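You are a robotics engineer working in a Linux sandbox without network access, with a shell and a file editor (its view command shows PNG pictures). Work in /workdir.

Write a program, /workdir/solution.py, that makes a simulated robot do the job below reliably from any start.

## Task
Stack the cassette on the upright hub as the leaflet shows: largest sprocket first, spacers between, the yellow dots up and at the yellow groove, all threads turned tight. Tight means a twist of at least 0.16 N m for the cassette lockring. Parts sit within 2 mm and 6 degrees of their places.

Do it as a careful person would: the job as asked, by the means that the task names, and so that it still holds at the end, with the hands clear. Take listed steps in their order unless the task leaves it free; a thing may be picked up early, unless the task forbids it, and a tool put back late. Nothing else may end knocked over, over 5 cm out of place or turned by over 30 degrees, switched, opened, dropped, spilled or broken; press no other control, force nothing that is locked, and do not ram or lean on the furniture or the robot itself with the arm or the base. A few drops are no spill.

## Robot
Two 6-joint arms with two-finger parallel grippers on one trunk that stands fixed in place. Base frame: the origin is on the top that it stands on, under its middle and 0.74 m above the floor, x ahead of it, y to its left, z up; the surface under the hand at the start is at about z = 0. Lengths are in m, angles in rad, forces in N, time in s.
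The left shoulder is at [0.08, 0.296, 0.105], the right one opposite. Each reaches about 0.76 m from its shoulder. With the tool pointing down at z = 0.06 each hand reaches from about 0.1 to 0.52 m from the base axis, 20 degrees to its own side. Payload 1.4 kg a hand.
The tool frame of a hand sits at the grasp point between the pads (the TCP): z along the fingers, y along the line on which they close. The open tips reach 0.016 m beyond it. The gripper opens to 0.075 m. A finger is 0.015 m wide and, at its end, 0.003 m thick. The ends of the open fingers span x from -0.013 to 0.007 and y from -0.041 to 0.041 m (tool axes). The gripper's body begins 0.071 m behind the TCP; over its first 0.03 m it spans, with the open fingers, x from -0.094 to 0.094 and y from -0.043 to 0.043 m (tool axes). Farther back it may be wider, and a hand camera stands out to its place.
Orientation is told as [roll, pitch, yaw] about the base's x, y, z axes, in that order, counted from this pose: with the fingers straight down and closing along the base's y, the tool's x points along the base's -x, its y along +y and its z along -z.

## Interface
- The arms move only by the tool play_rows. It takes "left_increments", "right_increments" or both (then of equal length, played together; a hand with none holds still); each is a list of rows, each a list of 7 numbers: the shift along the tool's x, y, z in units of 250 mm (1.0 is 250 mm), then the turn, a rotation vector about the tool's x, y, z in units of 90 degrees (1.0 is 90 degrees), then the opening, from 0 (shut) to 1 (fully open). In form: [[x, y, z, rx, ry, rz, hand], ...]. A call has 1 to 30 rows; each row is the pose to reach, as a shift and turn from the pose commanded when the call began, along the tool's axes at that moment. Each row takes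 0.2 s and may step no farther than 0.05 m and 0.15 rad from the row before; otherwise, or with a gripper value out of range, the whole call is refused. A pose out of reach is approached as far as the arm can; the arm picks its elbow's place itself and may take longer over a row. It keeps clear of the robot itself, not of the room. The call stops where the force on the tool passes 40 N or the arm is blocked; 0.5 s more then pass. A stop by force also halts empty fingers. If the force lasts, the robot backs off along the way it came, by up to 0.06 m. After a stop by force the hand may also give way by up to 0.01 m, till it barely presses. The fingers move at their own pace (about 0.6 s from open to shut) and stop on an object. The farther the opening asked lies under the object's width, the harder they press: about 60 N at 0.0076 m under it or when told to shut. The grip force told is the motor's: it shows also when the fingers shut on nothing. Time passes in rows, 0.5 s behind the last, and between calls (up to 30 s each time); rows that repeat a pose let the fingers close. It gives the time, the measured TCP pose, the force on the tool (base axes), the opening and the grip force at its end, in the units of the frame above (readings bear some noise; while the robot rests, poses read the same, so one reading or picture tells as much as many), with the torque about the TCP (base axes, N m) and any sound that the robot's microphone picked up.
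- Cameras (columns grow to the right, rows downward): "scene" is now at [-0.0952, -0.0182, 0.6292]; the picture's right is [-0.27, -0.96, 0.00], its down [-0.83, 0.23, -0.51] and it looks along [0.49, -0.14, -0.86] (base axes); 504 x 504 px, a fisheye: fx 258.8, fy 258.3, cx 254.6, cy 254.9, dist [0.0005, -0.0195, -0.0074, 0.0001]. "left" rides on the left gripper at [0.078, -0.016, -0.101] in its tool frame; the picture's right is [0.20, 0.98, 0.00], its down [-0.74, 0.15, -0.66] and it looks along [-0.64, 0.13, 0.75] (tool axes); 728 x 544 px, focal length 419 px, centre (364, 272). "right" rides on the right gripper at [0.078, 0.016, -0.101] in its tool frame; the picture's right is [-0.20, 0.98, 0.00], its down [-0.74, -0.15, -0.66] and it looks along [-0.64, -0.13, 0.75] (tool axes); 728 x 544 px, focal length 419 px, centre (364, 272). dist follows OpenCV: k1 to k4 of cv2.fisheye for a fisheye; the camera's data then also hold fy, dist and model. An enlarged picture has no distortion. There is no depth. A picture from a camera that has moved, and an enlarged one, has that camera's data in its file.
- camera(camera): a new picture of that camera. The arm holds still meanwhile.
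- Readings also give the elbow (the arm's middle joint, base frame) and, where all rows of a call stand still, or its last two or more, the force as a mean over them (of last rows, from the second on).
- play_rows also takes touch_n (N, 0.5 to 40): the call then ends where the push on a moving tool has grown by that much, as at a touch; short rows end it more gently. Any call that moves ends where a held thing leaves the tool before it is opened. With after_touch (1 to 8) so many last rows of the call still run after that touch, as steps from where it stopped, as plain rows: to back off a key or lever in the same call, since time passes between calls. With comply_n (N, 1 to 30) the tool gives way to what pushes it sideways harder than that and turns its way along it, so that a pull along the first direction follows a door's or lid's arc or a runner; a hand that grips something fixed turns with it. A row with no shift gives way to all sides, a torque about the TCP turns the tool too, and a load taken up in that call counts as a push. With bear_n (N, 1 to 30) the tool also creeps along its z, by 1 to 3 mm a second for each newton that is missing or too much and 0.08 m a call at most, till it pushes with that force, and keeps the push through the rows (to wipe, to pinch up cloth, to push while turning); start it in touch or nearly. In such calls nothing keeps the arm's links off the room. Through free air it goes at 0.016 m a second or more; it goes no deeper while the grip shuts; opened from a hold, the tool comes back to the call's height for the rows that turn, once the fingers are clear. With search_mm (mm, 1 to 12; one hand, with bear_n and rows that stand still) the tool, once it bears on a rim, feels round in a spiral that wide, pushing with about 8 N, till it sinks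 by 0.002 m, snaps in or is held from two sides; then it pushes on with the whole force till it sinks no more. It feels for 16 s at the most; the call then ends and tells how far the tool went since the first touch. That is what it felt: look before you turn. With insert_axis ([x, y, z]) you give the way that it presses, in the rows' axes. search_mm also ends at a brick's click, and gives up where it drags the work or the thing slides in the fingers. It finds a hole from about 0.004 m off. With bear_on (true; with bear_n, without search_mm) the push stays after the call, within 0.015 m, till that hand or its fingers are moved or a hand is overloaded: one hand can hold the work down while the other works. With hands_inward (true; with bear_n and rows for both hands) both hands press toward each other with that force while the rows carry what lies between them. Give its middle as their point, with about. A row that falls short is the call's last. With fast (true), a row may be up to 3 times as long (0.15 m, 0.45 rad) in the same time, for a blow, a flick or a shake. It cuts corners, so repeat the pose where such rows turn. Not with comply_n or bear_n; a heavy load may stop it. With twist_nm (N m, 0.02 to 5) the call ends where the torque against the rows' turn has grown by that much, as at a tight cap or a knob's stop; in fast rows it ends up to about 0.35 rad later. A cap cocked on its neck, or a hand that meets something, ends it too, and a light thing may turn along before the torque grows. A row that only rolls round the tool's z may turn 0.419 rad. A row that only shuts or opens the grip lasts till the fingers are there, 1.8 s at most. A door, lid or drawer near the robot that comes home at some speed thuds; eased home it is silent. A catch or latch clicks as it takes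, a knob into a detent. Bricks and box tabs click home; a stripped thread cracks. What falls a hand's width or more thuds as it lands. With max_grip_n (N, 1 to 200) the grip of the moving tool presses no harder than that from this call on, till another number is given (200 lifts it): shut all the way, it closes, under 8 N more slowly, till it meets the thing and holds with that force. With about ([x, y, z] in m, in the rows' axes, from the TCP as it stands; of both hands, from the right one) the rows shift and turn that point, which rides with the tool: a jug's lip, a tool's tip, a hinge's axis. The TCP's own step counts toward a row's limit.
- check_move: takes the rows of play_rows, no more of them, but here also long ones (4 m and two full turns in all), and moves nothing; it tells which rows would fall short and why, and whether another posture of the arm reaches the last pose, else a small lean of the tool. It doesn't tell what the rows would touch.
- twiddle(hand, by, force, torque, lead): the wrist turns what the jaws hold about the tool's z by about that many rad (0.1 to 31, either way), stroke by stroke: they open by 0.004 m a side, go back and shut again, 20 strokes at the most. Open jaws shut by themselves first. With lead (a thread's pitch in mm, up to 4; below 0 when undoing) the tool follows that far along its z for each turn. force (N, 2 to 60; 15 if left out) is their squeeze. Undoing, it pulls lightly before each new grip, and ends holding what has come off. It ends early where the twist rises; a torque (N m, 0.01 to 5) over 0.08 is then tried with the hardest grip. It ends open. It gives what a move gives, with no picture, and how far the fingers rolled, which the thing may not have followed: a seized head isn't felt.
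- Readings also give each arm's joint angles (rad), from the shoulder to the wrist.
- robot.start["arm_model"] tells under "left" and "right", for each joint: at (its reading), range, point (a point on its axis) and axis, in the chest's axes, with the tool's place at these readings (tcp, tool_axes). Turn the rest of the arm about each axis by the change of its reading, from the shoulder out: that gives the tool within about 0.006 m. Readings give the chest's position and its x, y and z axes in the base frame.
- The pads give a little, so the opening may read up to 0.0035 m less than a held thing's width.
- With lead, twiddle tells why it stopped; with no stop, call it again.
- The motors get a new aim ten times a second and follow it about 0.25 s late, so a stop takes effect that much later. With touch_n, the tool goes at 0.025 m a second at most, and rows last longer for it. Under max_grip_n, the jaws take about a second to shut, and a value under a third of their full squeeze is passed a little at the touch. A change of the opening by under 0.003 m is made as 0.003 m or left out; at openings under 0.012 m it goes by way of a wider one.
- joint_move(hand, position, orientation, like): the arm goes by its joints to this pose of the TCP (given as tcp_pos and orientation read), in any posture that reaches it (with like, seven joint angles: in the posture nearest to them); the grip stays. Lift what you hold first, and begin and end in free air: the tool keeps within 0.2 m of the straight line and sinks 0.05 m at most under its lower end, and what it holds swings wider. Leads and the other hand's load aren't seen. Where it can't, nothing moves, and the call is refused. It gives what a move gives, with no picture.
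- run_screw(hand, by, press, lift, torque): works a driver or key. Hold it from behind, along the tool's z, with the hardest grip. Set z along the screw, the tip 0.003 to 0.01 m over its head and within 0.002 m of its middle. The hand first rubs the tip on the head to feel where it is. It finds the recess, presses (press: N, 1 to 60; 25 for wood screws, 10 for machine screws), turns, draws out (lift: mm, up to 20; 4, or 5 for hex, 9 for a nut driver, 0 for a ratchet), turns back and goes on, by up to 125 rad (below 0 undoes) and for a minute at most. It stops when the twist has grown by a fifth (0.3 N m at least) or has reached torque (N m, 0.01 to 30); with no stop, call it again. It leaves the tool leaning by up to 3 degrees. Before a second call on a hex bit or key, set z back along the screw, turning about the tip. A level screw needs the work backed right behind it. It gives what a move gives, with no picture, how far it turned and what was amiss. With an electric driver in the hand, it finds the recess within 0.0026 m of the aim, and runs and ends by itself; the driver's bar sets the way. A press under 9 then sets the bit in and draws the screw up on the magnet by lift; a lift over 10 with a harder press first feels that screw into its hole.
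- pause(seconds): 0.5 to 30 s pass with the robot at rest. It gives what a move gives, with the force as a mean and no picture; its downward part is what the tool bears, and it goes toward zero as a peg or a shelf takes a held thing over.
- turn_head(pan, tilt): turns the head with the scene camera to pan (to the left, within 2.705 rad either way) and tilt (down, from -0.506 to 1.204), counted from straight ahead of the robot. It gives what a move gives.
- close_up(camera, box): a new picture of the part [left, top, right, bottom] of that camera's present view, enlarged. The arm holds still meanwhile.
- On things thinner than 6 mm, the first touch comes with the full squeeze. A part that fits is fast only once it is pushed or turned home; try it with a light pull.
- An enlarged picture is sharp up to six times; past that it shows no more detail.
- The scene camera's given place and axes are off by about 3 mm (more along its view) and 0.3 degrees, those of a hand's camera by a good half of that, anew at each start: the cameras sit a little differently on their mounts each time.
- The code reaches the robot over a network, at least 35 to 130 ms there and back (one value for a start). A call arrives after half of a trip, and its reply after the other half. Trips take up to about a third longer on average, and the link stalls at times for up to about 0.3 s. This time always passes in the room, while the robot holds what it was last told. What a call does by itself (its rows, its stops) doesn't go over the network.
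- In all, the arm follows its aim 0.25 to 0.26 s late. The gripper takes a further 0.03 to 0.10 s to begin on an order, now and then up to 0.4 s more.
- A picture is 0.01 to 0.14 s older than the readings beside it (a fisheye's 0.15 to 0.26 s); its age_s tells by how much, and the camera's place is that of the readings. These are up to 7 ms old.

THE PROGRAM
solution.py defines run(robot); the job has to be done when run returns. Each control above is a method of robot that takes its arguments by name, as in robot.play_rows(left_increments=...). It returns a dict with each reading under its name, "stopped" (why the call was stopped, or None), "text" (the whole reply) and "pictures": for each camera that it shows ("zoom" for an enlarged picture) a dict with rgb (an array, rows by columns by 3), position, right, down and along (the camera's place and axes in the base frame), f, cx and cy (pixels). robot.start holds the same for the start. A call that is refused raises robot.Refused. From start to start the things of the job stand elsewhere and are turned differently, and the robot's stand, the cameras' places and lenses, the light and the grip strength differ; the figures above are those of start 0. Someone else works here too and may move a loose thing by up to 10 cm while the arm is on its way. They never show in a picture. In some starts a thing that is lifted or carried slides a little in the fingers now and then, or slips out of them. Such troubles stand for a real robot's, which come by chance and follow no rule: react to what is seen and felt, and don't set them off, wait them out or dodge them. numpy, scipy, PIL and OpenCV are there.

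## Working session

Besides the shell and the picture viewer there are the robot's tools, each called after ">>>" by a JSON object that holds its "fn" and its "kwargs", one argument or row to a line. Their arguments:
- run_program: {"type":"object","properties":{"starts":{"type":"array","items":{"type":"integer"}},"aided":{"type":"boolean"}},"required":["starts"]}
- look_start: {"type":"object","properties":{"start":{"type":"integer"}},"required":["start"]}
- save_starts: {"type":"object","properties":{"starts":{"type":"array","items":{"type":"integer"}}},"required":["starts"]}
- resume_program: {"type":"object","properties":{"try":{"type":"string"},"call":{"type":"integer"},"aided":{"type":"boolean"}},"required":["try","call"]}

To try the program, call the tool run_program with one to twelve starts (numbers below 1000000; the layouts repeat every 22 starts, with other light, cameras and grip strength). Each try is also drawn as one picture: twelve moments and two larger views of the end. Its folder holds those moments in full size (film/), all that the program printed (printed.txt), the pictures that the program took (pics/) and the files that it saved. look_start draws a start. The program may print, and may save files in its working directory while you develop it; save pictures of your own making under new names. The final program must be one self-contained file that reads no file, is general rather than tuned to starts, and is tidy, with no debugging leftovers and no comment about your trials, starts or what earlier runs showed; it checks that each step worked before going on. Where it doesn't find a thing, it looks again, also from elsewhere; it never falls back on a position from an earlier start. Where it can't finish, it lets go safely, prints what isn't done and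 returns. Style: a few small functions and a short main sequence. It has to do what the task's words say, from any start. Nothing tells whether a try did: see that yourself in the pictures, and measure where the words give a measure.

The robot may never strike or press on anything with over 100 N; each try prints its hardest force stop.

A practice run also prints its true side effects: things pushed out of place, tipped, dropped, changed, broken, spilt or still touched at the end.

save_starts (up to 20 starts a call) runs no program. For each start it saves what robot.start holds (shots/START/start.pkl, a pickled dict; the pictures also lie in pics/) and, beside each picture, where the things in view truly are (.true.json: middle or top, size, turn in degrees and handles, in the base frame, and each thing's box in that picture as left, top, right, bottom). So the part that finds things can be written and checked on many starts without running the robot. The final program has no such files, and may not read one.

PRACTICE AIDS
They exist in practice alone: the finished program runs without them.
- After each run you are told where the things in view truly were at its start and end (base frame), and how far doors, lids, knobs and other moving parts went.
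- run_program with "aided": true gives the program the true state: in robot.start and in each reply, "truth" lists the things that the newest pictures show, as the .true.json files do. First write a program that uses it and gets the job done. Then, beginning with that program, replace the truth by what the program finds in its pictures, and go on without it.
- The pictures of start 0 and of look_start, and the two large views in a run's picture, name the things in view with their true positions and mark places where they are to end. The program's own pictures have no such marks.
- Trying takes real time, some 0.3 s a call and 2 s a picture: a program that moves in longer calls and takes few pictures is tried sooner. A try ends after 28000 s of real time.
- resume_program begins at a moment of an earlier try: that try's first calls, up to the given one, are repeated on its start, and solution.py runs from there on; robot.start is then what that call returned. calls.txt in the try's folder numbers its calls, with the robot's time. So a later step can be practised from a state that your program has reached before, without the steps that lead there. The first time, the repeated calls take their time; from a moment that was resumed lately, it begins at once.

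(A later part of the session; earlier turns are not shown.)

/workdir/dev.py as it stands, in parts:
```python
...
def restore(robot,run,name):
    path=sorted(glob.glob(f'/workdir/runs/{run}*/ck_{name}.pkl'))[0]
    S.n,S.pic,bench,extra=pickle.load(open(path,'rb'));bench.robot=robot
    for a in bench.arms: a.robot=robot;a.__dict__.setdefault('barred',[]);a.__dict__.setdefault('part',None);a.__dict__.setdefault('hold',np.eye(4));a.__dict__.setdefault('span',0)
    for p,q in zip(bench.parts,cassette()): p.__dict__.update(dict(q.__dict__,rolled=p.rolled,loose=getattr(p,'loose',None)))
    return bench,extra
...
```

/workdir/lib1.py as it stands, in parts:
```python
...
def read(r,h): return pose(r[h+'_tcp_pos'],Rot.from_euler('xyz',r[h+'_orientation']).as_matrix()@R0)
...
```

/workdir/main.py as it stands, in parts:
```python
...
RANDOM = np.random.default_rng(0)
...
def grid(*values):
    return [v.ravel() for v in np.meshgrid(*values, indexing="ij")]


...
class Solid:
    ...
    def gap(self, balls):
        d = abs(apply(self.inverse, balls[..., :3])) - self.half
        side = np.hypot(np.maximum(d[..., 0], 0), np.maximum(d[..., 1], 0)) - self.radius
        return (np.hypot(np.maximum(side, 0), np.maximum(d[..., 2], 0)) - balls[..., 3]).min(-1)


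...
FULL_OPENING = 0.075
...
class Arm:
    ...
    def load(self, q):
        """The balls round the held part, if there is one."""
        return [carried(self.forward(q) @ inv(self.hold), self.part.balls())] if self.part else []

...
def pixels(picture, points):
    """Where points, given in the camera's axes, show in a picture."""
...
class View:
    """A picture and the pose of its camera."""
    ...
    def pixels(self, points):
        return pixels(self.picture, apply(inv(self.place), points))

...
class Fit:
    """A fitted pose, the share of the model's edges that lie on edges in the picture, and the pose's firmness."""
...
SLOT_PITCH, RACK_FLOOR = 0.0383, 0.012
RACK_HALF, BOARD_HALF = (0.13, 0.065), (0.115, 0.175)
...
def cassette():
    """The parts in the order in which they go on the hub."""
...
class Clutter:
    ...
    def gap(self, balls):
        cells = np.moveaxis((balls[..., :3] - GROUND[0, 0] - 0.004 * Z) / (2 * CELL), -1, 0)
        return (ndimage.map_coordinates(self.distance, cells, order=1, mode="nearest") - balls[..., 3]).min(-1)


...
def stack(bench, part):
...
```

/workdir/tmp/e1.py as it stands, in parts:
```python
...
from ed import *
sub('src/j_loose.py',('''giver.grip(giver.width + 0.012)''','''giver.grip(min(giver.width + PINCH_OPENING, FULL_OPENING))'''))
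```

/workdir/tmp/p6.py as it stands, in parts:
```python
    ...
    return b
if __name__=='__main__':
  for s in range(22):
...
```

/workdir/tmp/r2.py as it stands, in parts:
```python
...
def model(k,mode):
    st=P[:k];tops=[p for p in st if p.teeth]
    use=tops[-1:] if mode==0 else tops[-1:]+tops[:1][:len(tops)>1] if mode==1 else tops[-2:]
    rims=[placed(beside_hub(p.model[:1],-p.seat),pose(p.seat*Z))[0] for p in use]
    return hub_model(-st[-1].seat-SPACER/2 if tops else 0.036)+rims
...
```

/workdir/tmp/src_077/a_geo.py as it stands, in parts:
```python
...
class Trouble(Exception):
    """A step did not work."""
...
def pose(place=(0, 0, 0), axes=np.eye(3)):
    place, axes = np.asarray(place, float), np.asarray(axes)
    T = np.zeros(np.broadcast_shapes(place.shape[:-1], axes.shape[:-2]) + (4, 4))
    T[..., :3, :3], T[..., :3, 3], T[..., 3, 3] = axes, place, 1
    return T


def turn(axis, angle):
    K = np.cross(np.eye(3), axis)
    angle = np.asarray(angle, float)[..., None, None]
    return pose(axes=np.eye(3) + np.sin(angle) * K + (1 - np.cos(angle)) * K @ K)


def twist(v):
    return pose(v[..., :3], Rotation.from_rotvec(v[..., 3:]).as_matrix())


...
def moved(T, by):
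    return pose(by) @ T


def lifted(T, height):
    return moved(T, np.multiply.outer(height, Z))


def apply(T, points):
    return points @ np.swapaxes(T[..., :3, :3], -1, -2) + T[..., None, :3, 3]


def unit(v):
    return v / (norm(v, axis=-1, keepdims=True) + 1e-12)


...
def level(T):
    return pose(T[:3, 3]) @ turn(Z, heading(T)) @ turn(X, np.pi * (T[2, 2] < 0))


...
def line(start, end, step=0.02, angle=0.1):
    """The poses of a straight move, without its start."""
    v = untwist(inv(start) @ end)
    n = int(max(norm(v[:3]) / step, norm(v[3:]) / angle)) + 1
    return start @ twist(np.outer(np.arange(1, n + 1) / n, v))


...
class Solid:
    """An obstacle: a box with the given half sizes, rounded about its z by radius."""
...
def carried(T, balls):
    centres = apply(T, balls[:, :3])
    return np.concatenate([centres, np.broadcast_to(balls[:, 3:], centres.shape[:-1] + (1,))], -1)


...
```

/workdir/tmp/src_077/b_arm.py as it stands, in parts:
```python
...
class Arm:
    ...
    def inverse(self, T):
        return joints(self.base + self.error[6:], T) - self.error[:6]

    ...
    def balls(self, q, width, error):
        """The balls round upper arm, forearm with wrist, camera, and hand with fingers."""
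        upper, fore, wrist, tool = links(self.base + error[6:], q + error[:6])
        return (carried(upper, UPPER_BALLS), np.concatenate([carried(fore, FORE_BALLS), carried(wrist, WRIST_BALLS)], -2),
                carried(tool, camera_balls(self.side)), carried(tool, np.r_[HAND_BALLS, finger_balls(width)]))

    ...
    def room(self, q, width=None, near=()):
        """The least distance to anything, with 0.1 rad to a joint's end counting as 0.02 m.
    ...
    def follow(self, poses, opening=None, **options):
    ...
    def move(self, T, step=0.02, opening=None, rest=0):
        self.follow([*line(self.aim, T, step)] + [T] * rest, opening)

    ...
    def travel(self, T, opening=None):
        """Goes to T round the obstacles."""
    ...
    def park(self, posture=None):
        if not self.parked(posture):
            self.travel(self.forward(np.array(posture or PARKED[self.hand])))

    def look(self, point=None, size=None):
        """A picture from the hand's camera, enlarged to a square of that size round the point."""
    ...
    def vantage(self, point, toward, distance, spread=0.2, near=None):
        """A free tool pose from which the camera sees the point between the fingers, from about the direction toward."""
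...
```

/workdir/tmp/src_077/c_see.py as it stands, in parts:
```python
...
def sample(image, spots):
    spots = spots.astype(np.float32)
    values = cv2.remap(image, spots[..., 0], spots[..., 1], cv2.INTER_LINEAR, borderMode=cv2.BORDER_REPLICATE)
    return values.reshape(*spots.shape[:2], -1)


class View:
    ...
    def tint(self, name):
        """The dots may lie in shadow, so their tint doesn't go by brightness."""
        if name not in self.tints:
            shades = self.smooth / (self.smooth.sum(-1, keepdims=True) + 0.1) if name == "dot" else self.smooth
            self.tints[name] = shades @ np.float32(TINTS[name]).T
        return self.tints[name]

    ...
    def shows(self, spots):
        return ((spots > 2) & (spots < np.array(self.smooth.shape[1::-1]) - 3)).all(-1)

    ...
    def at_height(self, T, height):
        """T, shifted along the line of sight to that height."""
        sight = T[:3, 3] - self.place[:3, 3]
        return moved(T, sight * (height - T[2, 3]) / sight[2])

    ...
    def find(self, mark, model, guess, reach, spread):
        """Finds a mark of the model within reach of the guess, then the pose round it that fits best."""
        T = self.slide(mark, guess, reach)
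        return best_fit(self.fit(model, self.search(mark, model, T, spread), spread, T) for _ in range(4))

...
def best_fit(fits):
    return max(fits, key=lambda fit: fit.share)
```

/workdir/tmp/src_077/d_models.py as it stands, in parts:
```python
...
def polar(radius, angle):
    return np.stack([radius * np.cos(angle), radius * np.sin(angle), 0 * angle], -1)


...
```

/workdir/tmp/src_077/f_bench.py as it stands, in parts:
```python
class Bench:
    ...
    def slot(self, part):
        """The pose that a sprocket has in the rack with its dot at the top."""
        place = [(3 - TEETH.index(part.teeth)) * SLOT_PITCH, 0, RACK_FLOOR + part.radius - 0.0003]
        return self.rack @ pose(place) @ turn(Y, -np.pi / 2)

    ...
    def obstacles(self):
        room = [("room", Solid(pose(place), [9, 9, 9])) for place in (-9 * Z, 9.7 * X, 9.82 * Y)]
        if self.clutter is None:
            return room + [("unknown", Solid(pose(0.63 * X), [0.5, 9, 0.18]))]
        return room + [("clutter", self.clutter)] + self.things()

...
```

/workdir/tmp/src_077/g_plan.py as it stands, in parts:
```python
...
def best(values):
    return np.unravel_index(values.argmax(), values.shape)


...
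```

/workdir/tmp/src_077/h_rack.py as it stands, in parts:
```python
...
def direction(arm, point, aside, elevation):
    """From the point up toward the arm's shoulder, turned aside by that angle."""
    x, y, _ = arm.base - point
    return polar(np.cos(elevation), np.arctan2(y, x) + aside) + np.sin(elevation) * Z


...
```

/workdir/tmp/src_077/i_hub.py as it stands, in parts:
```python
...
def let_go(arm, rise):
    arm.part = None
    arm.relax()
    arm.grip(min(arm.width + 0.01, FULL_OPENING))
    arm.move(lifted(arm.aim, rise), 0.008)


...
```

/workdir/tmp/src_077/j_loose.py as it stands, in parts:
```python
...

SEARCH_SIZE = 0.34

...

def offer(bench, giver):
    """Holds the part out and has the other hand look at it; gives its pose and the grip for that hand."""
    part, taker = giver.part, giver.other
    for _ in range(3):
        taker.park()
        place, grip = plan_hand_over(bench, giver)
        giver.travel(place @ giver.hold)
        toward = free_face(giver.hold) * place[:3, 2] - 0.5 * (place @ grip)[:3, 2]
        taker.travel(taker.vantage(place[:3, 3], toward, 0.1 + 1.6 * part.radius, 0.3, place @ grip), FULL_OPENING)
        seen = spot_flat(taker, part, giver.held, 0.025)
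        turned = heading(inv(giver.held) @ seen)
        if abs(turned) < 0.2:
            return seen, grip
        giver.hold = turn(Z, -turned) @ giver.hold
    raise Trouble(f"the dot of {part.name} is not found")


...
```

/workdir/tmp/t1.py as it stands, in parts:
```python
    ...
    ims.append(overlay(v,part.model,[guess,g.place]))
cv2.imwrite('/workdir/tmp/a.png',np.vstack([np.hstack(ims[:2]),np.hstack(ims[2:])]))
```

```bash
cd /workdir; for r in runs/078_*; do echo == $r; grep -h "LANDED\|RESULT\|FAIL\|no room\|loose [N\[]" $r/log.txt | sed -E "s/'name': '[a-z ]*', //; s/'size': \[[^]]*\], //; s/, 'box.*//; s/^\[[^]]*\] //" | cut -c1-150; done
```

```text
== runs/078_start440
LANDED 36 {'centre': [0.55, 0.491, 0.002], 'yaw': -22.0, 'tilt': 179, 'foot_top_z': [0.0, 0.005]}
LANDED 32 {'centre': [0.443, 0.27, 0.069], 'yaw': 102.0, 'tilt': 122, 'foot_top_z': [0.01, 0.127]}
loose None
loose None
loose None
loose None
FAIL Trouble('the fingers have missed the 28 tooth sprocket')
== runs/078_start441
LANDED 36 {'centre': [0.353, 0.025, 0.019], 'yaw': 171.0, 'tilt': 166, 'foot_top_z': [-0.007, 0.045]}
LANDED 32 {'centre': [0.383, -0.058, 0.016], 'yaw': -34.0, 'tilt': 13, 'foot_top_z': [-0.005, 0.038]}
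LANDED 28 {'centre': [0.423, -0.206, 0.005], 'yaw': 30.0, 'tilt': 4, 'foot_top_z': [-0.001, 0.011]}
== runs/078_start442
LANDED 36 {'centre': [0.55, 0.003, 0.004], 'yaw': -33.0, 'tilt': 0, 'foot_top_z': [0.003, 0.005]}
LANDED 32 {'centre': [0.504, 0.061, 0.009], 'yaw': 48.0, 'tilt': 5, 'foot_top_z': [0.0, 0.017]}
LANDED 28 {'centre': [0.455, 0.071, 0.022], 'yaw': 37.0, 'tilt': 11, 'foot_top_z': [0.01, 0.034]}
== runs/078_start444
LANDED 36 {'centre': [0.539, 0.052, 0.001], 'yaw': 25.0, 'tilt': 0, 'foot_top_z': [0.0, 0.002]}
loose [529.1  55.9   1. ] [  0.1   0.1 -64.5]
RESULT 36 edge 40 12 0.012 stage 1 [56.1, 7.6, 37.3] [ 0.1 -0.3 -0.1] [-0.2 -0.5 -0.1]
RESULT 36 edge 40 12 0.005 stage 1 [56.1, 10.9, 27.1] [-0.3  0.5 -0. ] [-0.1 -0.3  0. ]
no room
no room
RESULT 36 edge 40 25 0.012 stage 3 [56.1, 23.4, 56.1, 56.1, 0.042] [-1.2  0.3 -0.5] [-0.3 -0.3  0.4]
RESULT 36 bore 40 40 0.006 stage 0 [40.3, 0.1] [-1.3 -0.5  1.2] [-0.  -0.1  0.4]
no room
loose [541.1  56.5   1. ] [  0.1   0.2 -66.9]
no room
no room
no room
no room
RESULT 36 bore 40 15 0.006 stage 0 [39.6, 0.1] [-0.   1.1 -0.9] [-0.2  0.2  0. ]
no room
== runs/078_start445
LANDED 36 {'centre': [0.479, 0.153, 0.019], 'yaw': 103.0, 'tilt': 166, 'foot_top_z': [-0.006, 0.044]}
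LANDED 32 {'centre': [0.475, 0.121, 0.017], 'yaw': -147.0, 'tilt': 14, 'foot_top_z': [-0.004, 0.037]}
LANDED 28 {'centre': [0.504, 0.109, 0.013], 'yaw': 70.0, 'tilt': 12, 'foot_top_z': [-0.003, 0.029]}
== runs/078_start447
LANDED 36 {'centre': [0.437, -0.072, 0.017], 'yaw': 153.0, 'tilt': 12, 'foot_top_z': [0.0, 0.034]}
LANDED 32 {'centre': [0.542, 0.052, 0.001], 'yaw': 141.0, 'tilt': 0, 'foot_top_z': [0.0, 0.002]}
loose [541.2  55.1   1. ] [-0.   0.  51.6]
RESULT 32 bore 20 15 0.006 stage 0 [40.0, 0.1] [-1.4 -0.7  0.1] [ 0.1 -0.3 -0. ]
RESULT 32 bore 40 40 0.006 stage 0 [40.0, 0.0] [-1.9  0.   1.1] [ 0.2 -0.7  0.1]
no room
no room
no room
no room
loose [555.5  51.1   1. ] [-0.   0.1 53.6]
no room
RESULT 32 edge 40 12 0.012 stage 1 [48.0, 12.3, 18.9] [ 0.   1.1 -0.2] [ 0.1 -0.4 -0. ]
no room
RESULT 32 edge 40 25 0.005 stage 3 [49.3, 20.3, 49.0, 49.0, 0.039] [-0.8  0.3  0.1] [-0.  -0.2 -0.1]
RESULT 32 bore 40 15 0.006 stage 0 [40.0, 0.1] [-0.2 -0.1  0.2] [0.2 0.  0.1]
no room
RESULT 32 edge 40 12 0.005 stage 1 [48.0, 11.5, 19.2] [-2.   0.7  0.2] [-0.1 -0.2  0. ]
== runs/078_start448
LANDED 36 {'centre': [0.509, 0.111, 0.007], 'yaw': -155.0, 'tilt': 5, 'foot_top_z': [-0.003, 0.017]}
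LANDED 32 {'centre': [0.405, 0.177, 0.029], 'yaw': 89.0, 'tilt': 180, 'foot_top_z': [0.028, 0.03]}
LANDED 28 {'centre': [0.47, 0.097, 0.021], 'yaw': -159.0, 'tilt': 14, 'foot_top_z': [0.001, 0.041]}
== runs/078_start450
FAIL Dropped()
LANDED 32 {'centre': [0.256, -0.104, 0.006], 'yaw': 52.0, 'tilt': 175, 'foot_top_z': [-0.002, 0.015]}
LANDED 28 {'centre': [0.217, -0.092, 0.012], 'yaw': 64.0, 'tilt': 179, 'foot_top_z': [0.009, 0.014]}
== runs/078_start452
LANDED 36 {'centre': [0.374, 0.106, 0.017], 'yaw': 41.0, 'tilt': 168, 'foot_top_z': [-0.004, 0.038]}
LANDED 32 {'centre': [0.318, -0.032, 0.061], 'yaw': -23.0, 'tilt': 66, 'foot_top_z': [-0.017, 0.139]}
LANDED 28 {'centre': [0.362, -0.013, 0.04], 'yaw': 126.0, 'tilt': 138, 'foot_top_z': [-0.012, 0.092]}
== runs/078_start454
LANDED 36 {'centre': [0.413, 0.117, 0.02], 'yaw': 40.0, 'tilt': 165, 'foot_top_z': [-0.008, 0.049]}
LANDED 32 {'centre': [0.368, 0.126, 0.033], 'yaw': 70.0, 'tilt': 168, 'foot_top_z': [0.013, 0.053]}
LANDED 28 {'centre': [0.282, 0.034, 0.046], 'yaw': 73.0, 'tilt': 130, 'foot_top_z': [-0.018, 0.11]}
```

```bash
cd /workdir; cat > tmp/drops.py <<'E'
import sys; sys.path.insert(0,'/workdir')
import main,pickle,glob
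from main import *
np.set_printoptions(precision=2,suppress=True,linewidth=200)
def cases(pat='078_*/ck_d*.pkl'):
    for f in sorted(glob.glob('/workdir/runs/'+pat),key=lambda f:(f.split('/')[-2],-int(f[-6:-4]))):
        n,p,b,ex=pickle.load(open(f,'rb'))
        for x,q in zip(b.parts,cassette()): x.model,x.mark,x.rim=q.model,q.mark,q.rim
        part=next(x for x in b.parts if x.teeth==int(f[-6:-4]))
        yield f.split('start')[1].replace('/ck_d',' ')[:-4],b,part,ex
def tile(ex,i): p=ex['tiles'][i];return View(dict(p,rgb=cv2.imdecode(p['rgb'],1)))
MID=np.stack(grid((0.15,0.32,0.49),np.arange(-0.55,0.4,0.18),0.004),-1)
if __name__=='__main__':
    ims=[]
    for name,b,part,ex in cases():
        c=np.array(ex['truth']['centre']);v=tile(ex,norm(MID-c,axis=1).argmin());u=v.pixels(c[None])[0]
        im=cv2.getRectSubPix(v.picture['rgb'],(360,360),tuple(map(float,u)))[...,::-1].copy();im=cv2.resize(im,(240,240),interpolation=cv2.INTER_AREA)
        cv2.putText(im,name,(3,14),0,.5,(0,255,255),1);ims.append(im);print(name,((c-ex['left'][:3,3])*1000).round(),v.picture['rgb'].shape)
    while len(ims)%6: ims.append(0*ims[0])
    cv2.imwrite('/workdir/tmp/a.png',np.vstack([np.hstack(ims[i:i+6]) for i in range(0,len(ims),6)]))
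E
python3 tmp/drops.py | paste - - ; grep -B6 -m1 "FAIL" runs/078_start450/log.txt | cut -c1-200
```

```text
440 36 [  68.  108. -219.] (504, 504, 3)	440 32 [ 10.   5. -78.] (504, 504, 3)
441 36 [ -49.   47. -168.] (504, 504, 3)	441 32 [ 70. -22. -96.] (504, 504, 3)
441 28 [ 126. -134. -270.] (504, 504, 3)	442 36 [  66. -120. -235.] (504, 504, 3)
442 32 [  54.    9. -203.] (504, 504, 3)	442 28 [  57.  -59. -140.] (504, 504, 3)
444 36 [  27.  -91. -160.] (504, 504, 3)	445 36 [   3.  -34. -113.] (504, 504, 3)
445 32 [  23.   51. -148.] (504, 504, 3)	445 28 [ 123.   -5. -145.] (504, 504, 3)
447 36 [ -24.  -24. -261.] (504, 504, 3)	447 32 [  86.   51. -201.] (504, 504, 3)
448 36 [  10.   79. -202.] (504, 504, 3)	448 32 [ -23.   22. -104.] (504, 504, 3)
448 28 [  37.   -0. -158.] (504, 504, 3)	450 32 [ -38.  -63. -152.] (504, 504, 3)
450 28 [ -49.  -76. -125.] (504, 504, 3)	452 36 [  4.  33. -80.] (504, 504, 3)
452 32 [  -1.  -72. -118.] (504, 504, 3)	452 28 [-19. -29. -98.] (504, 504, 3)
454 36 [ -35.   -9. -203.] (504, 504, 3)	454 32 [  27.    3. -111.] (504, 504, 3)
454 28 [-42.  -2. -69.] (504, 504, 3)	
[44 92s 102r] f012 <genexpr> share 0.76 off [2.3 0.9 2.5] [-0.3 -0.6 -0.3] at [318.4  47.7  84.2]
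[44 92s 103r] plan 36 left from 20 tip 20 side -1 turn 0 rolled 39.7 0.9
[49 102s 110r] pinch left P [313.3  71.5 149.9] lag [0.2 0.2 0.1] [ 0.  -0.1 -0.1] F [-0.6, 0.2, 0.4] w 1.0 57.5
[50 103s 111r] pinch_racked left P [314.7  72.3 150. ] lag [0.  0.6 0.1] [-0.  -0.2  0. ] F [-1.3, 2.1, 0.2] w 1.0 58.3
[54 107s 118r] lift_from_slot left P [314.2  71.1 169.5] lag [-1.1  1.6 -2.7] [0.6 0.3 0.2] F [-1.2, 0.6, -1.6] w 1.0 58.2
[55 109s 121r]   !! play_rows stopped in row 4 (left hand): the held thing left the tool; the commanded pose is now the measured one []
[55 109s 121r] FAIL Dropped()
```

View /workdir/tmp/a.png

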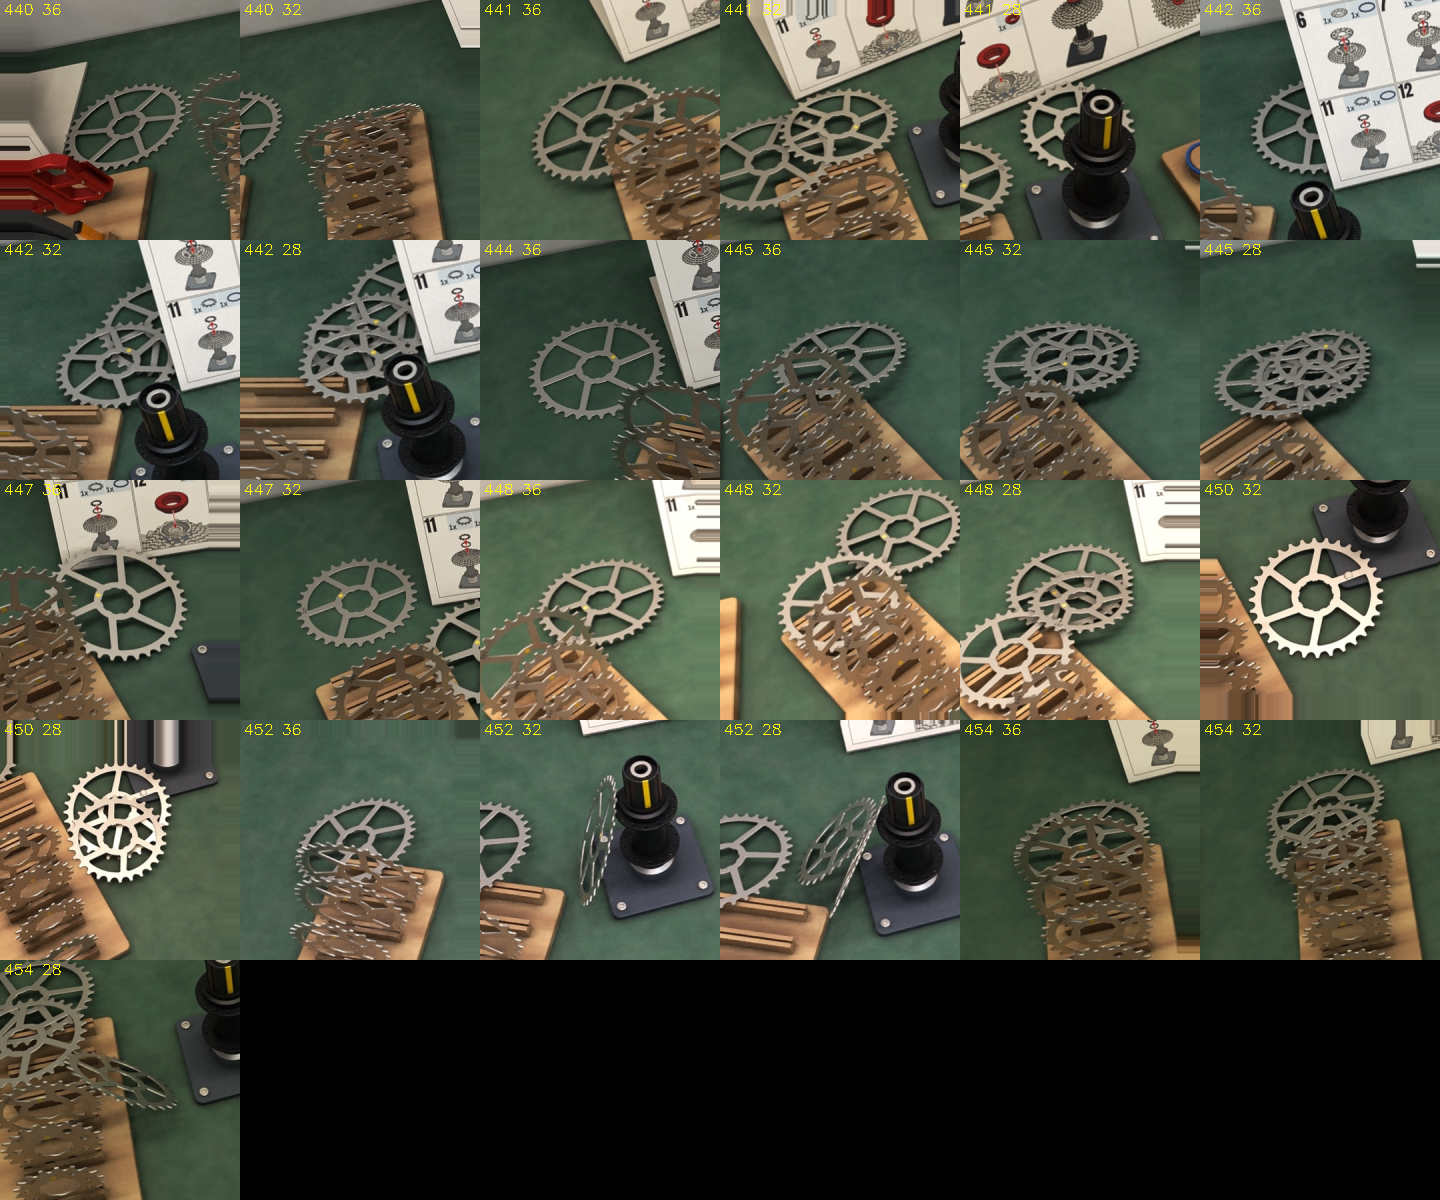

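```bash
cd /workdir && cat > tmp/t_tumble.py <<'E'
from drops import *
import time
from scipy import fft
SEARCH_SIZE, SEARCH_CELL = 0.34, 0.002
def resting_poses(part, middle):
    """Ways in which a part may lie or lean there, more of them nearly level."""
    count = np.arange(300 if part.peg is None else 40)
    tilts = 1.5 * (count / len(count)) ** 0.5 * (0.35 + 0.65 * (count / len(count)) ** 2)
    return lifted(pose(middle), part.radius * np.sin(tilts)) @ twist(np.c_[np.zeros((len(count), 3)), polar(tilts, 2.4 * count)])

def likely_poses(view, part, middle, N=4):
    span = np.arange(-128, 128) * SEARCH_CELL
    ground = middle + np.stack(np.meshgrid(span, span, 0, indexing="ij"), -1)[:, :, 0]
    spots = view.pixels(ground)
    shade = sample(view.tint("light" if part.teeth else part.model[0][0]), spots)[..., 0]
    ripple = shade - ndimage.gaussian_filter(shade, 2)
    spectrum = fft.fft2(view.shows(spots) * ripple / (ndimage.gaussian_filter(abs(ripple), 2) + 0.015))
    around = np.arange(0, 2 * np.pi, 0.001 / part.radius)
    eye, found = view.place[:3, 3], []
    for T in resting_poses(part, middle):
        sight = apply(T, polar(part.radius - (0.003 if part.teeth else 0.0013), around)) - eye
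        cells = np.rint((eye + sight * (middle[2] - eye[2]) / sight[:, 2:] - middle)[:, :2] / SEARCH_CELL).astype(int)
        rim = np.zeros(shade.shape, np.complex64)
        np.add.at(rim, tuple(cells.T), np.exp(-1j * part.teeth * (around - np.pi / 2)))
        match = fft.ifft2(spectrum * fft.fft2(rim).conj())
        cell = best(abs(match))
        shift = (ground[cell] - middle) * (T[2, 3] - eye[2]) / (middle[2] - eye[2])
        found.append((abs(match[cell])/len(around), moved(T, shift) @ turn(Z, np.angle(match[cell]) / max(part.teeth, 1))))
    return sorted(found, key=lambda c: -c[0])[:N]
if __name__=='__main__':
  ims=[]
  for name,b,part,ex in cases():
    t0=time.time();c=np.array(ex['truth']['centre']);i=norm(MID-c,axis=1).argmin();v=tile(ex,i)
    cand=likely_poses(v,part,MID[i]);t1=time.time()
    fits=[v.find(part.rim,part.rim,T,0.004,[0.006]*3+[0.08,0.08,0.02]) for _,T in cand];f=best_fit(fits)
    print(name,'score',np.array([s for s,_ in cand]),'share',np.array([x.share for x in fits]),'err',((f.place[:3,3]-c)*1000).round(),'tilt',round(np.degrees(np.arccos(f.place[2,2]))),min(ex['truth']['tilt'],180-ex['truth']['tilt']),round(t1-t0,1),round(time.time()-t1,1))
E
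cd tmp && python3 t_tumble.py
```

```text
440 36 score [0.53 0.46 0.42 0.36] share [0.85 0.84 0.85 0.84] err [  0.  -0. -12.] tilt 1 1 0.3 4.2
440 32 score [0.38 0.34 0.33 0.33] share [0.45 0.44 0.43 0.44] err [ 83. 196. -54.] tilt 4 58 0.3 3.6
441 36 score [0.58 0.48 0.33 0.32] share [0.76 0.76 0.76 0.75] err [-3.  3. -5.] tilt 14 14 0.3 3.9
441 32 score [0.58 0.49 0.34 0.33] share [0.85 0.86 0.39 0.45] err [-2.  3. -5.] tilt 14 13 0.3 3.4
441 28 score [0.49 0.46 0.4  0.38] share [0.59 0.59 0.58 0.59] err [-2.  3. -6.] tilt 4 4 0.3 3.0
442 36 score [0.34 0.34 0.33 0.32] share [0.49 0.54 0.53 0.53] err [ 1.  3. -5.] tilt 1 0 0.3 3.8
442 32 score [0.47 0.38 0.38 0.31] share [0.62 0.63 0.62 0.63] err [ 1.  3. -6.] tilt 5 5 0.3 3.5
442 28 score [0.45 0.44 0.41 0.39] share [0.69 0.68 0.69 0.69] err [ 3.  3. -7.] tilt 11 11 0.3 3.1
444 36 score [0.62 0.56 0.46 0.36] share [0.8 0.8 0.8 0.8] err [-5.  4. -5.] tilt 0 0 0.3 3.9
445 36 score [0.46 0.34 0.32 0.32] share [0.66 0.66 0.7  0.66] err [ 8. -0. -4.] tilt 14 14 0.3 4.1
445 32 score [0.45 0.42 0.37 0.36] share [0.68 0.7  0.72 0.72] err [ 8. -0. -4.] tilt 14 14 0.3 3.6
445 28 score [0.52 0.43 0.37 0.36] share [0.79 0.78 0.45 0.41] err [ 8. -1. -4.] tilt 12 12 0.3 3.0
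447 36 score [0.51 0.49 0.38 0.37] share [0.8 0.8 0.8 0.8] err [ 2.  3. -2.] tilt 12 12 0.3 3.9
447 32 score [0.67 0.58 0.55 0.51] share [0.91 0.91 0.91 0.91] err [ 3.  4. -3.] tilt 0 0 0.4 3.6
448 36 score [0.61 0.55 0.4  0.38] share [0.88 0.89 0.87 0.88] err [-1. -2.  0.] tilt 5 5 0.4 4.1
448 32 score [0.42 0.4  0.4  0.38] share [0.66 0.46 0.46 0.46] err [ 1. -2. -1.] tilt 0 0 0.3 2.6
448 28 score [0.55 0.48 0.43 0.42] share [0.8  0.85 0.48 0.47] err [-2. -2.  1.] tilt 15 14 0.2 2.2
450 32 score [0.73 0.73 0.7  0.65] share [0.98 0.98 0.98 0.98] err [ 6.  2. -0.] tilt 5 5 0.2 2.5
450 28 score [0.65 0.65 0.65 0.63] share [0.91 0.92 0.91 0.91] err [ 6.  1. -3.] tilt 2 1 0.2 2.3
452 36 score [0.53 0.46 0.4  0.36] share [0.76 0.75 0.76 0.75] err [1. 5. 1.] tilt 12 12 0.2 2.9
452 32 score [0.36 0.34 0.33 0.33] share [0.4  0.41 0.4  0.42] err [ 80. 137. -52.] tilt 14 66 0.2 2.5
452 28 score [0.31 0.31 0.3  0.3 ] share [0.37 0.37 0.33 0.39] err [ 13. 108. -22.] tilt 21 42 0.2 2.6
454 36 score [0.45 0.26 0.26 0.24] share [0.6  0.32 0.6  0.63] err [-0. -3.  1.] tilt 15 15 0.2 3.2
454 32 score [0.48 0.42 0.33 0.3 ] share [0.72 0.72 0.49 0.48] err [ 1. -2. -1.] tilt 12 12 0.2 2.7
454 28 score [0.36 0.36 0.34 0.31] share [0.42 0.36 0.36 0.37] err [166.  69. -37.] tilt 13 50 0.2 2.4
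```

```bash
cd /workdir && cat tmp/ed.py build.py && python3 - <<'E'
import sys; sys.path.insert(0,'tmp')
from ed import *
s=open('src/j_loose.py').read()
a=s.index('SEARCH_SIZE = 0.34');b=s.index('def offer(')
new='''SEARCH_CELL = 0.002
SEARCH_GRID = np.stack(grid(np.arange(0.1, 0.6, 0.09), np.arange(-0.68, 0.56, 0.09), 0), -1)


def resting_poses(part, place):
    """Ways in which a part may lie or lean there, most of them nearly level."""
    count = np.arange(30 + 6 * part.teeth)
    tilts = 0.9 * (count / len(count)) ** 0.7
    return lifted(pose(place), part.radius * np.sin(tilts)) @ twist(np.c_[0 * polar(1, tilts), polar(tilts, 2.4 * count)])


def likely_poses(view, part, place):
    """For each way of resting: how well the picture near the place shows the part's ring of teeth, and in which pose."""
    span, eye = np.arange(-64, 64) * SEARCH_CELL, view.place[:3, 3]
    shifts = np.stack(np.meshgrid(span, span, 0, indexing="ij"), -1)[:, :, 0]
    spots, around = view.pixels(place + shifts), np.arange(0, 2 * np.pi, 0.001 / part.radius)
    shade = sample(view.tint("light" if part.teeth else part.model[0][0]), spots)[..., 0]
    ripple = shade - ndimage.gaussian_filter(shade, 2)
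    spectrum = fft.fft2(view.shows(spots) * ripple / (ndimage.gaussian_filter(abs(ripple), 2) + 0.015))
    near = abs(shifts).max(-1) < 0.05
    for T in resting_poses(part, place):
        sight, rim = apply(T, polar(0.96 * part.radius - 0.0005, around)) - eye, np.zeros(shade.shape, np.complex64)
        cells = np.rint((eye - sight * eye[2] / sight[:, 2:] - place)[:, :2] / SEARCH_CELL).astype(int)
        np.add.at(rim, tuple(cells.T % len(span)), np.exp(-1j * part.teeth * (around - np.pi / 2)))
        match = fft.ifft2(spectrum * fft.fft2(rim).conj()) * near
        cell = best(abs(match) if part.teeth else match.real)
        yield abs(match[cell]), moved(T, shifts[cell] * (1 - T[2, 3] / eye[2])) @ turn(Z, np.angle(match[cell]) / max(part.teeth, 1))


def head_views(bench):
    for middle in np.stack(grid((0.145, 0.325, 0.505), np.arange(-0.635, 0.56, 0.18), 0), -1):
        yield bench.look(middle, 0.34), SEARCH_GRID[norm(SEARCH_GRID - middle, axis=1) < 0.09]


def hand_views(bench):
    """Of the places that rack and hub hide from the head."""
    for middle in (bench.rack @ pose(0.13 * X))[:3, 3] * (1, 1, 0), bench.hub[:3, 3] * (1.4, 1.4, 0):
        for arm in bench.arms:
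            with contextlib.suppress(Trouble):
                arm.travel(arm.vantage(middle, direction(arm, middle, 0, 1.3), 0.35), FULL_OPENING)
                view = arm.look()
                arm.park()
                yield view, SEARCH_GRID[view.shows(view.pixels(SEARCH_GRID))]


def best_sighting(bench, part, views):
    """The best fit of the part's rim and its view, leaving out the places where parts belong."""
    homes = [bench.slot(other) if other.peg is None else bench.board @ other.peg for other in bench.parts[bench.parts.index(part):]]
    homes = np.array(homes + [lifted(bench.hub, other.seat) for other in bench.parts])[:, :3, 3]
    found = [(score, T, view) for view, places in views for place in places for score, T in likely_poses(view, part, place)
             if norm(np.cross(homes - T[:3, 3], unit(view.place[:3, 3] - T[:3, 3])), axis=1).min() > 0.012]
    found = sorted(found, key=lambda candidate: -candidate[0])[:6]
    fits = [(view.find(part.rim, part.rim, T, 0.004, [0.006] * 3 + [0.08, 0.08, 0.02]), view) for _, T, view in found]
    return max(fits, key=lambda candidate: candidate[0].share, default=(Fit(None, 0, None), None))


def find_loose(bench, part):
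    """The pose of a part that lies anywhere but in its place, or None."""
    fit, view = best_sighting(bench, part, head_views(bench))
    if fit.share < 0.56 and part.taken:
        fit, view = best_sighting(bench, part, hand_views(bench))
    if fit.share < 0.56:
        return None
    T, part.dot_known = fit.place, not part.teeth
    on_board = (abs(inv(bench.board) @ T)[:2, 3] < BOARD_HALF).all()
    least = part.radius * norm(T[:2, 2]) + 0.001 + 0.007 * part.threaded + RACK_FLOOR * on_board
    return view.at_height(T, least) if T[2, 3] < least + 0.008 else T


def lies_flat(part, place):
    """Whether a loose part leaves no room for the fingertips under its rim."""
    return part.loose is not None and not part.threaded and part.radius * norm(place[:2, 2]) < 0.003


def catch_rim(arm, part):
    """With the fingertips pressed on the bench; a hard grip would ride over the rim."""
    arm.move(lifted(arm.aim, -0.005), 0.005, rest=1)
    arm.follow([arm.aim] * 6, 0, max_grip_n=25)
    if not part.fits(arm.width):
        raise Trouble(f"the fingers have missed {part.name}")


def prop_on_rack(bench, arm, part, place):
    """A grip on the very rim doesn't last, but it serves to lay a large sprocket with one side on the rack."""
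    tool, shifts = arm.tool, RANDOM.uniform(-0.3, 0.3, (20000, 3)) * (1, 1, 0)
    discs = np.c_[place[:3, 3] + shifts, np.full(len(shifts), part.radius)][:, None]
    overlaps = abs(Solid(bench.rack, [*RACK_HALF, 1]).gap(discs) + 0.024) < 0.004
    on_rails = Solid(bench.rack, [0.125, 0.037, 1]).gap(discs[overlaps]) < 0
    ways = np.multiply.outer(np.arange(1, 7) / 6, shifts[overlaps]) + 0.042 * Z
    rooms = [solid.gap(carried(moved(place, ways), part.balls())) for name, solid in bench.obstacles() if name != part.name]
    rooms = np.min(rooms + [arm.room(arm.inverse(moved(tool, ways)), near=[part.name])], (0, 1))
    chosen = np.argmax(np.minimum(rooms, 0.004) - 0.01 * norm(ways[-1], axis=1))
    end = moved(tool, shifts[overlaps][chosen] + max(0.03 * on_rails[chosen], 0.014, place[2, 3]) * Z - place[2, 3] * Z)
    catch_rim(arm, part)
    arm.follow([lifted(tool, 0.02), lifted(tool, 0.042), *line(lifted(tool, 0.042), moved(tool, ways[-1, chosen]), 0.045), end, end])
    let_go(arm, 0.02)


'''
open('src/j_loose.py','w').write(s[:a]+new+s[b:])
E
```

```text
def sub(p,*pairs):
    p='/workdir/'+p;s=open(p).read()
    for a,b in pairs:
        assert s.count(a)==1,(p,a,s.count(a))
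        s=s.replace(a,b)
    open(p,'w').write(s)
def between(p,a,b,new):
    p='/workdir/'+p;s=open(p).read();i=s.index(a);j=s.index(b,i) if b else len(s)
    open(p,'w').write(s[:i]+new+s[j:])
import glob
open('/workdir/main.py','w').write(''.join(open(f).read() for f in sorted(glob.glob('/workdir/src/*.py'))))
```

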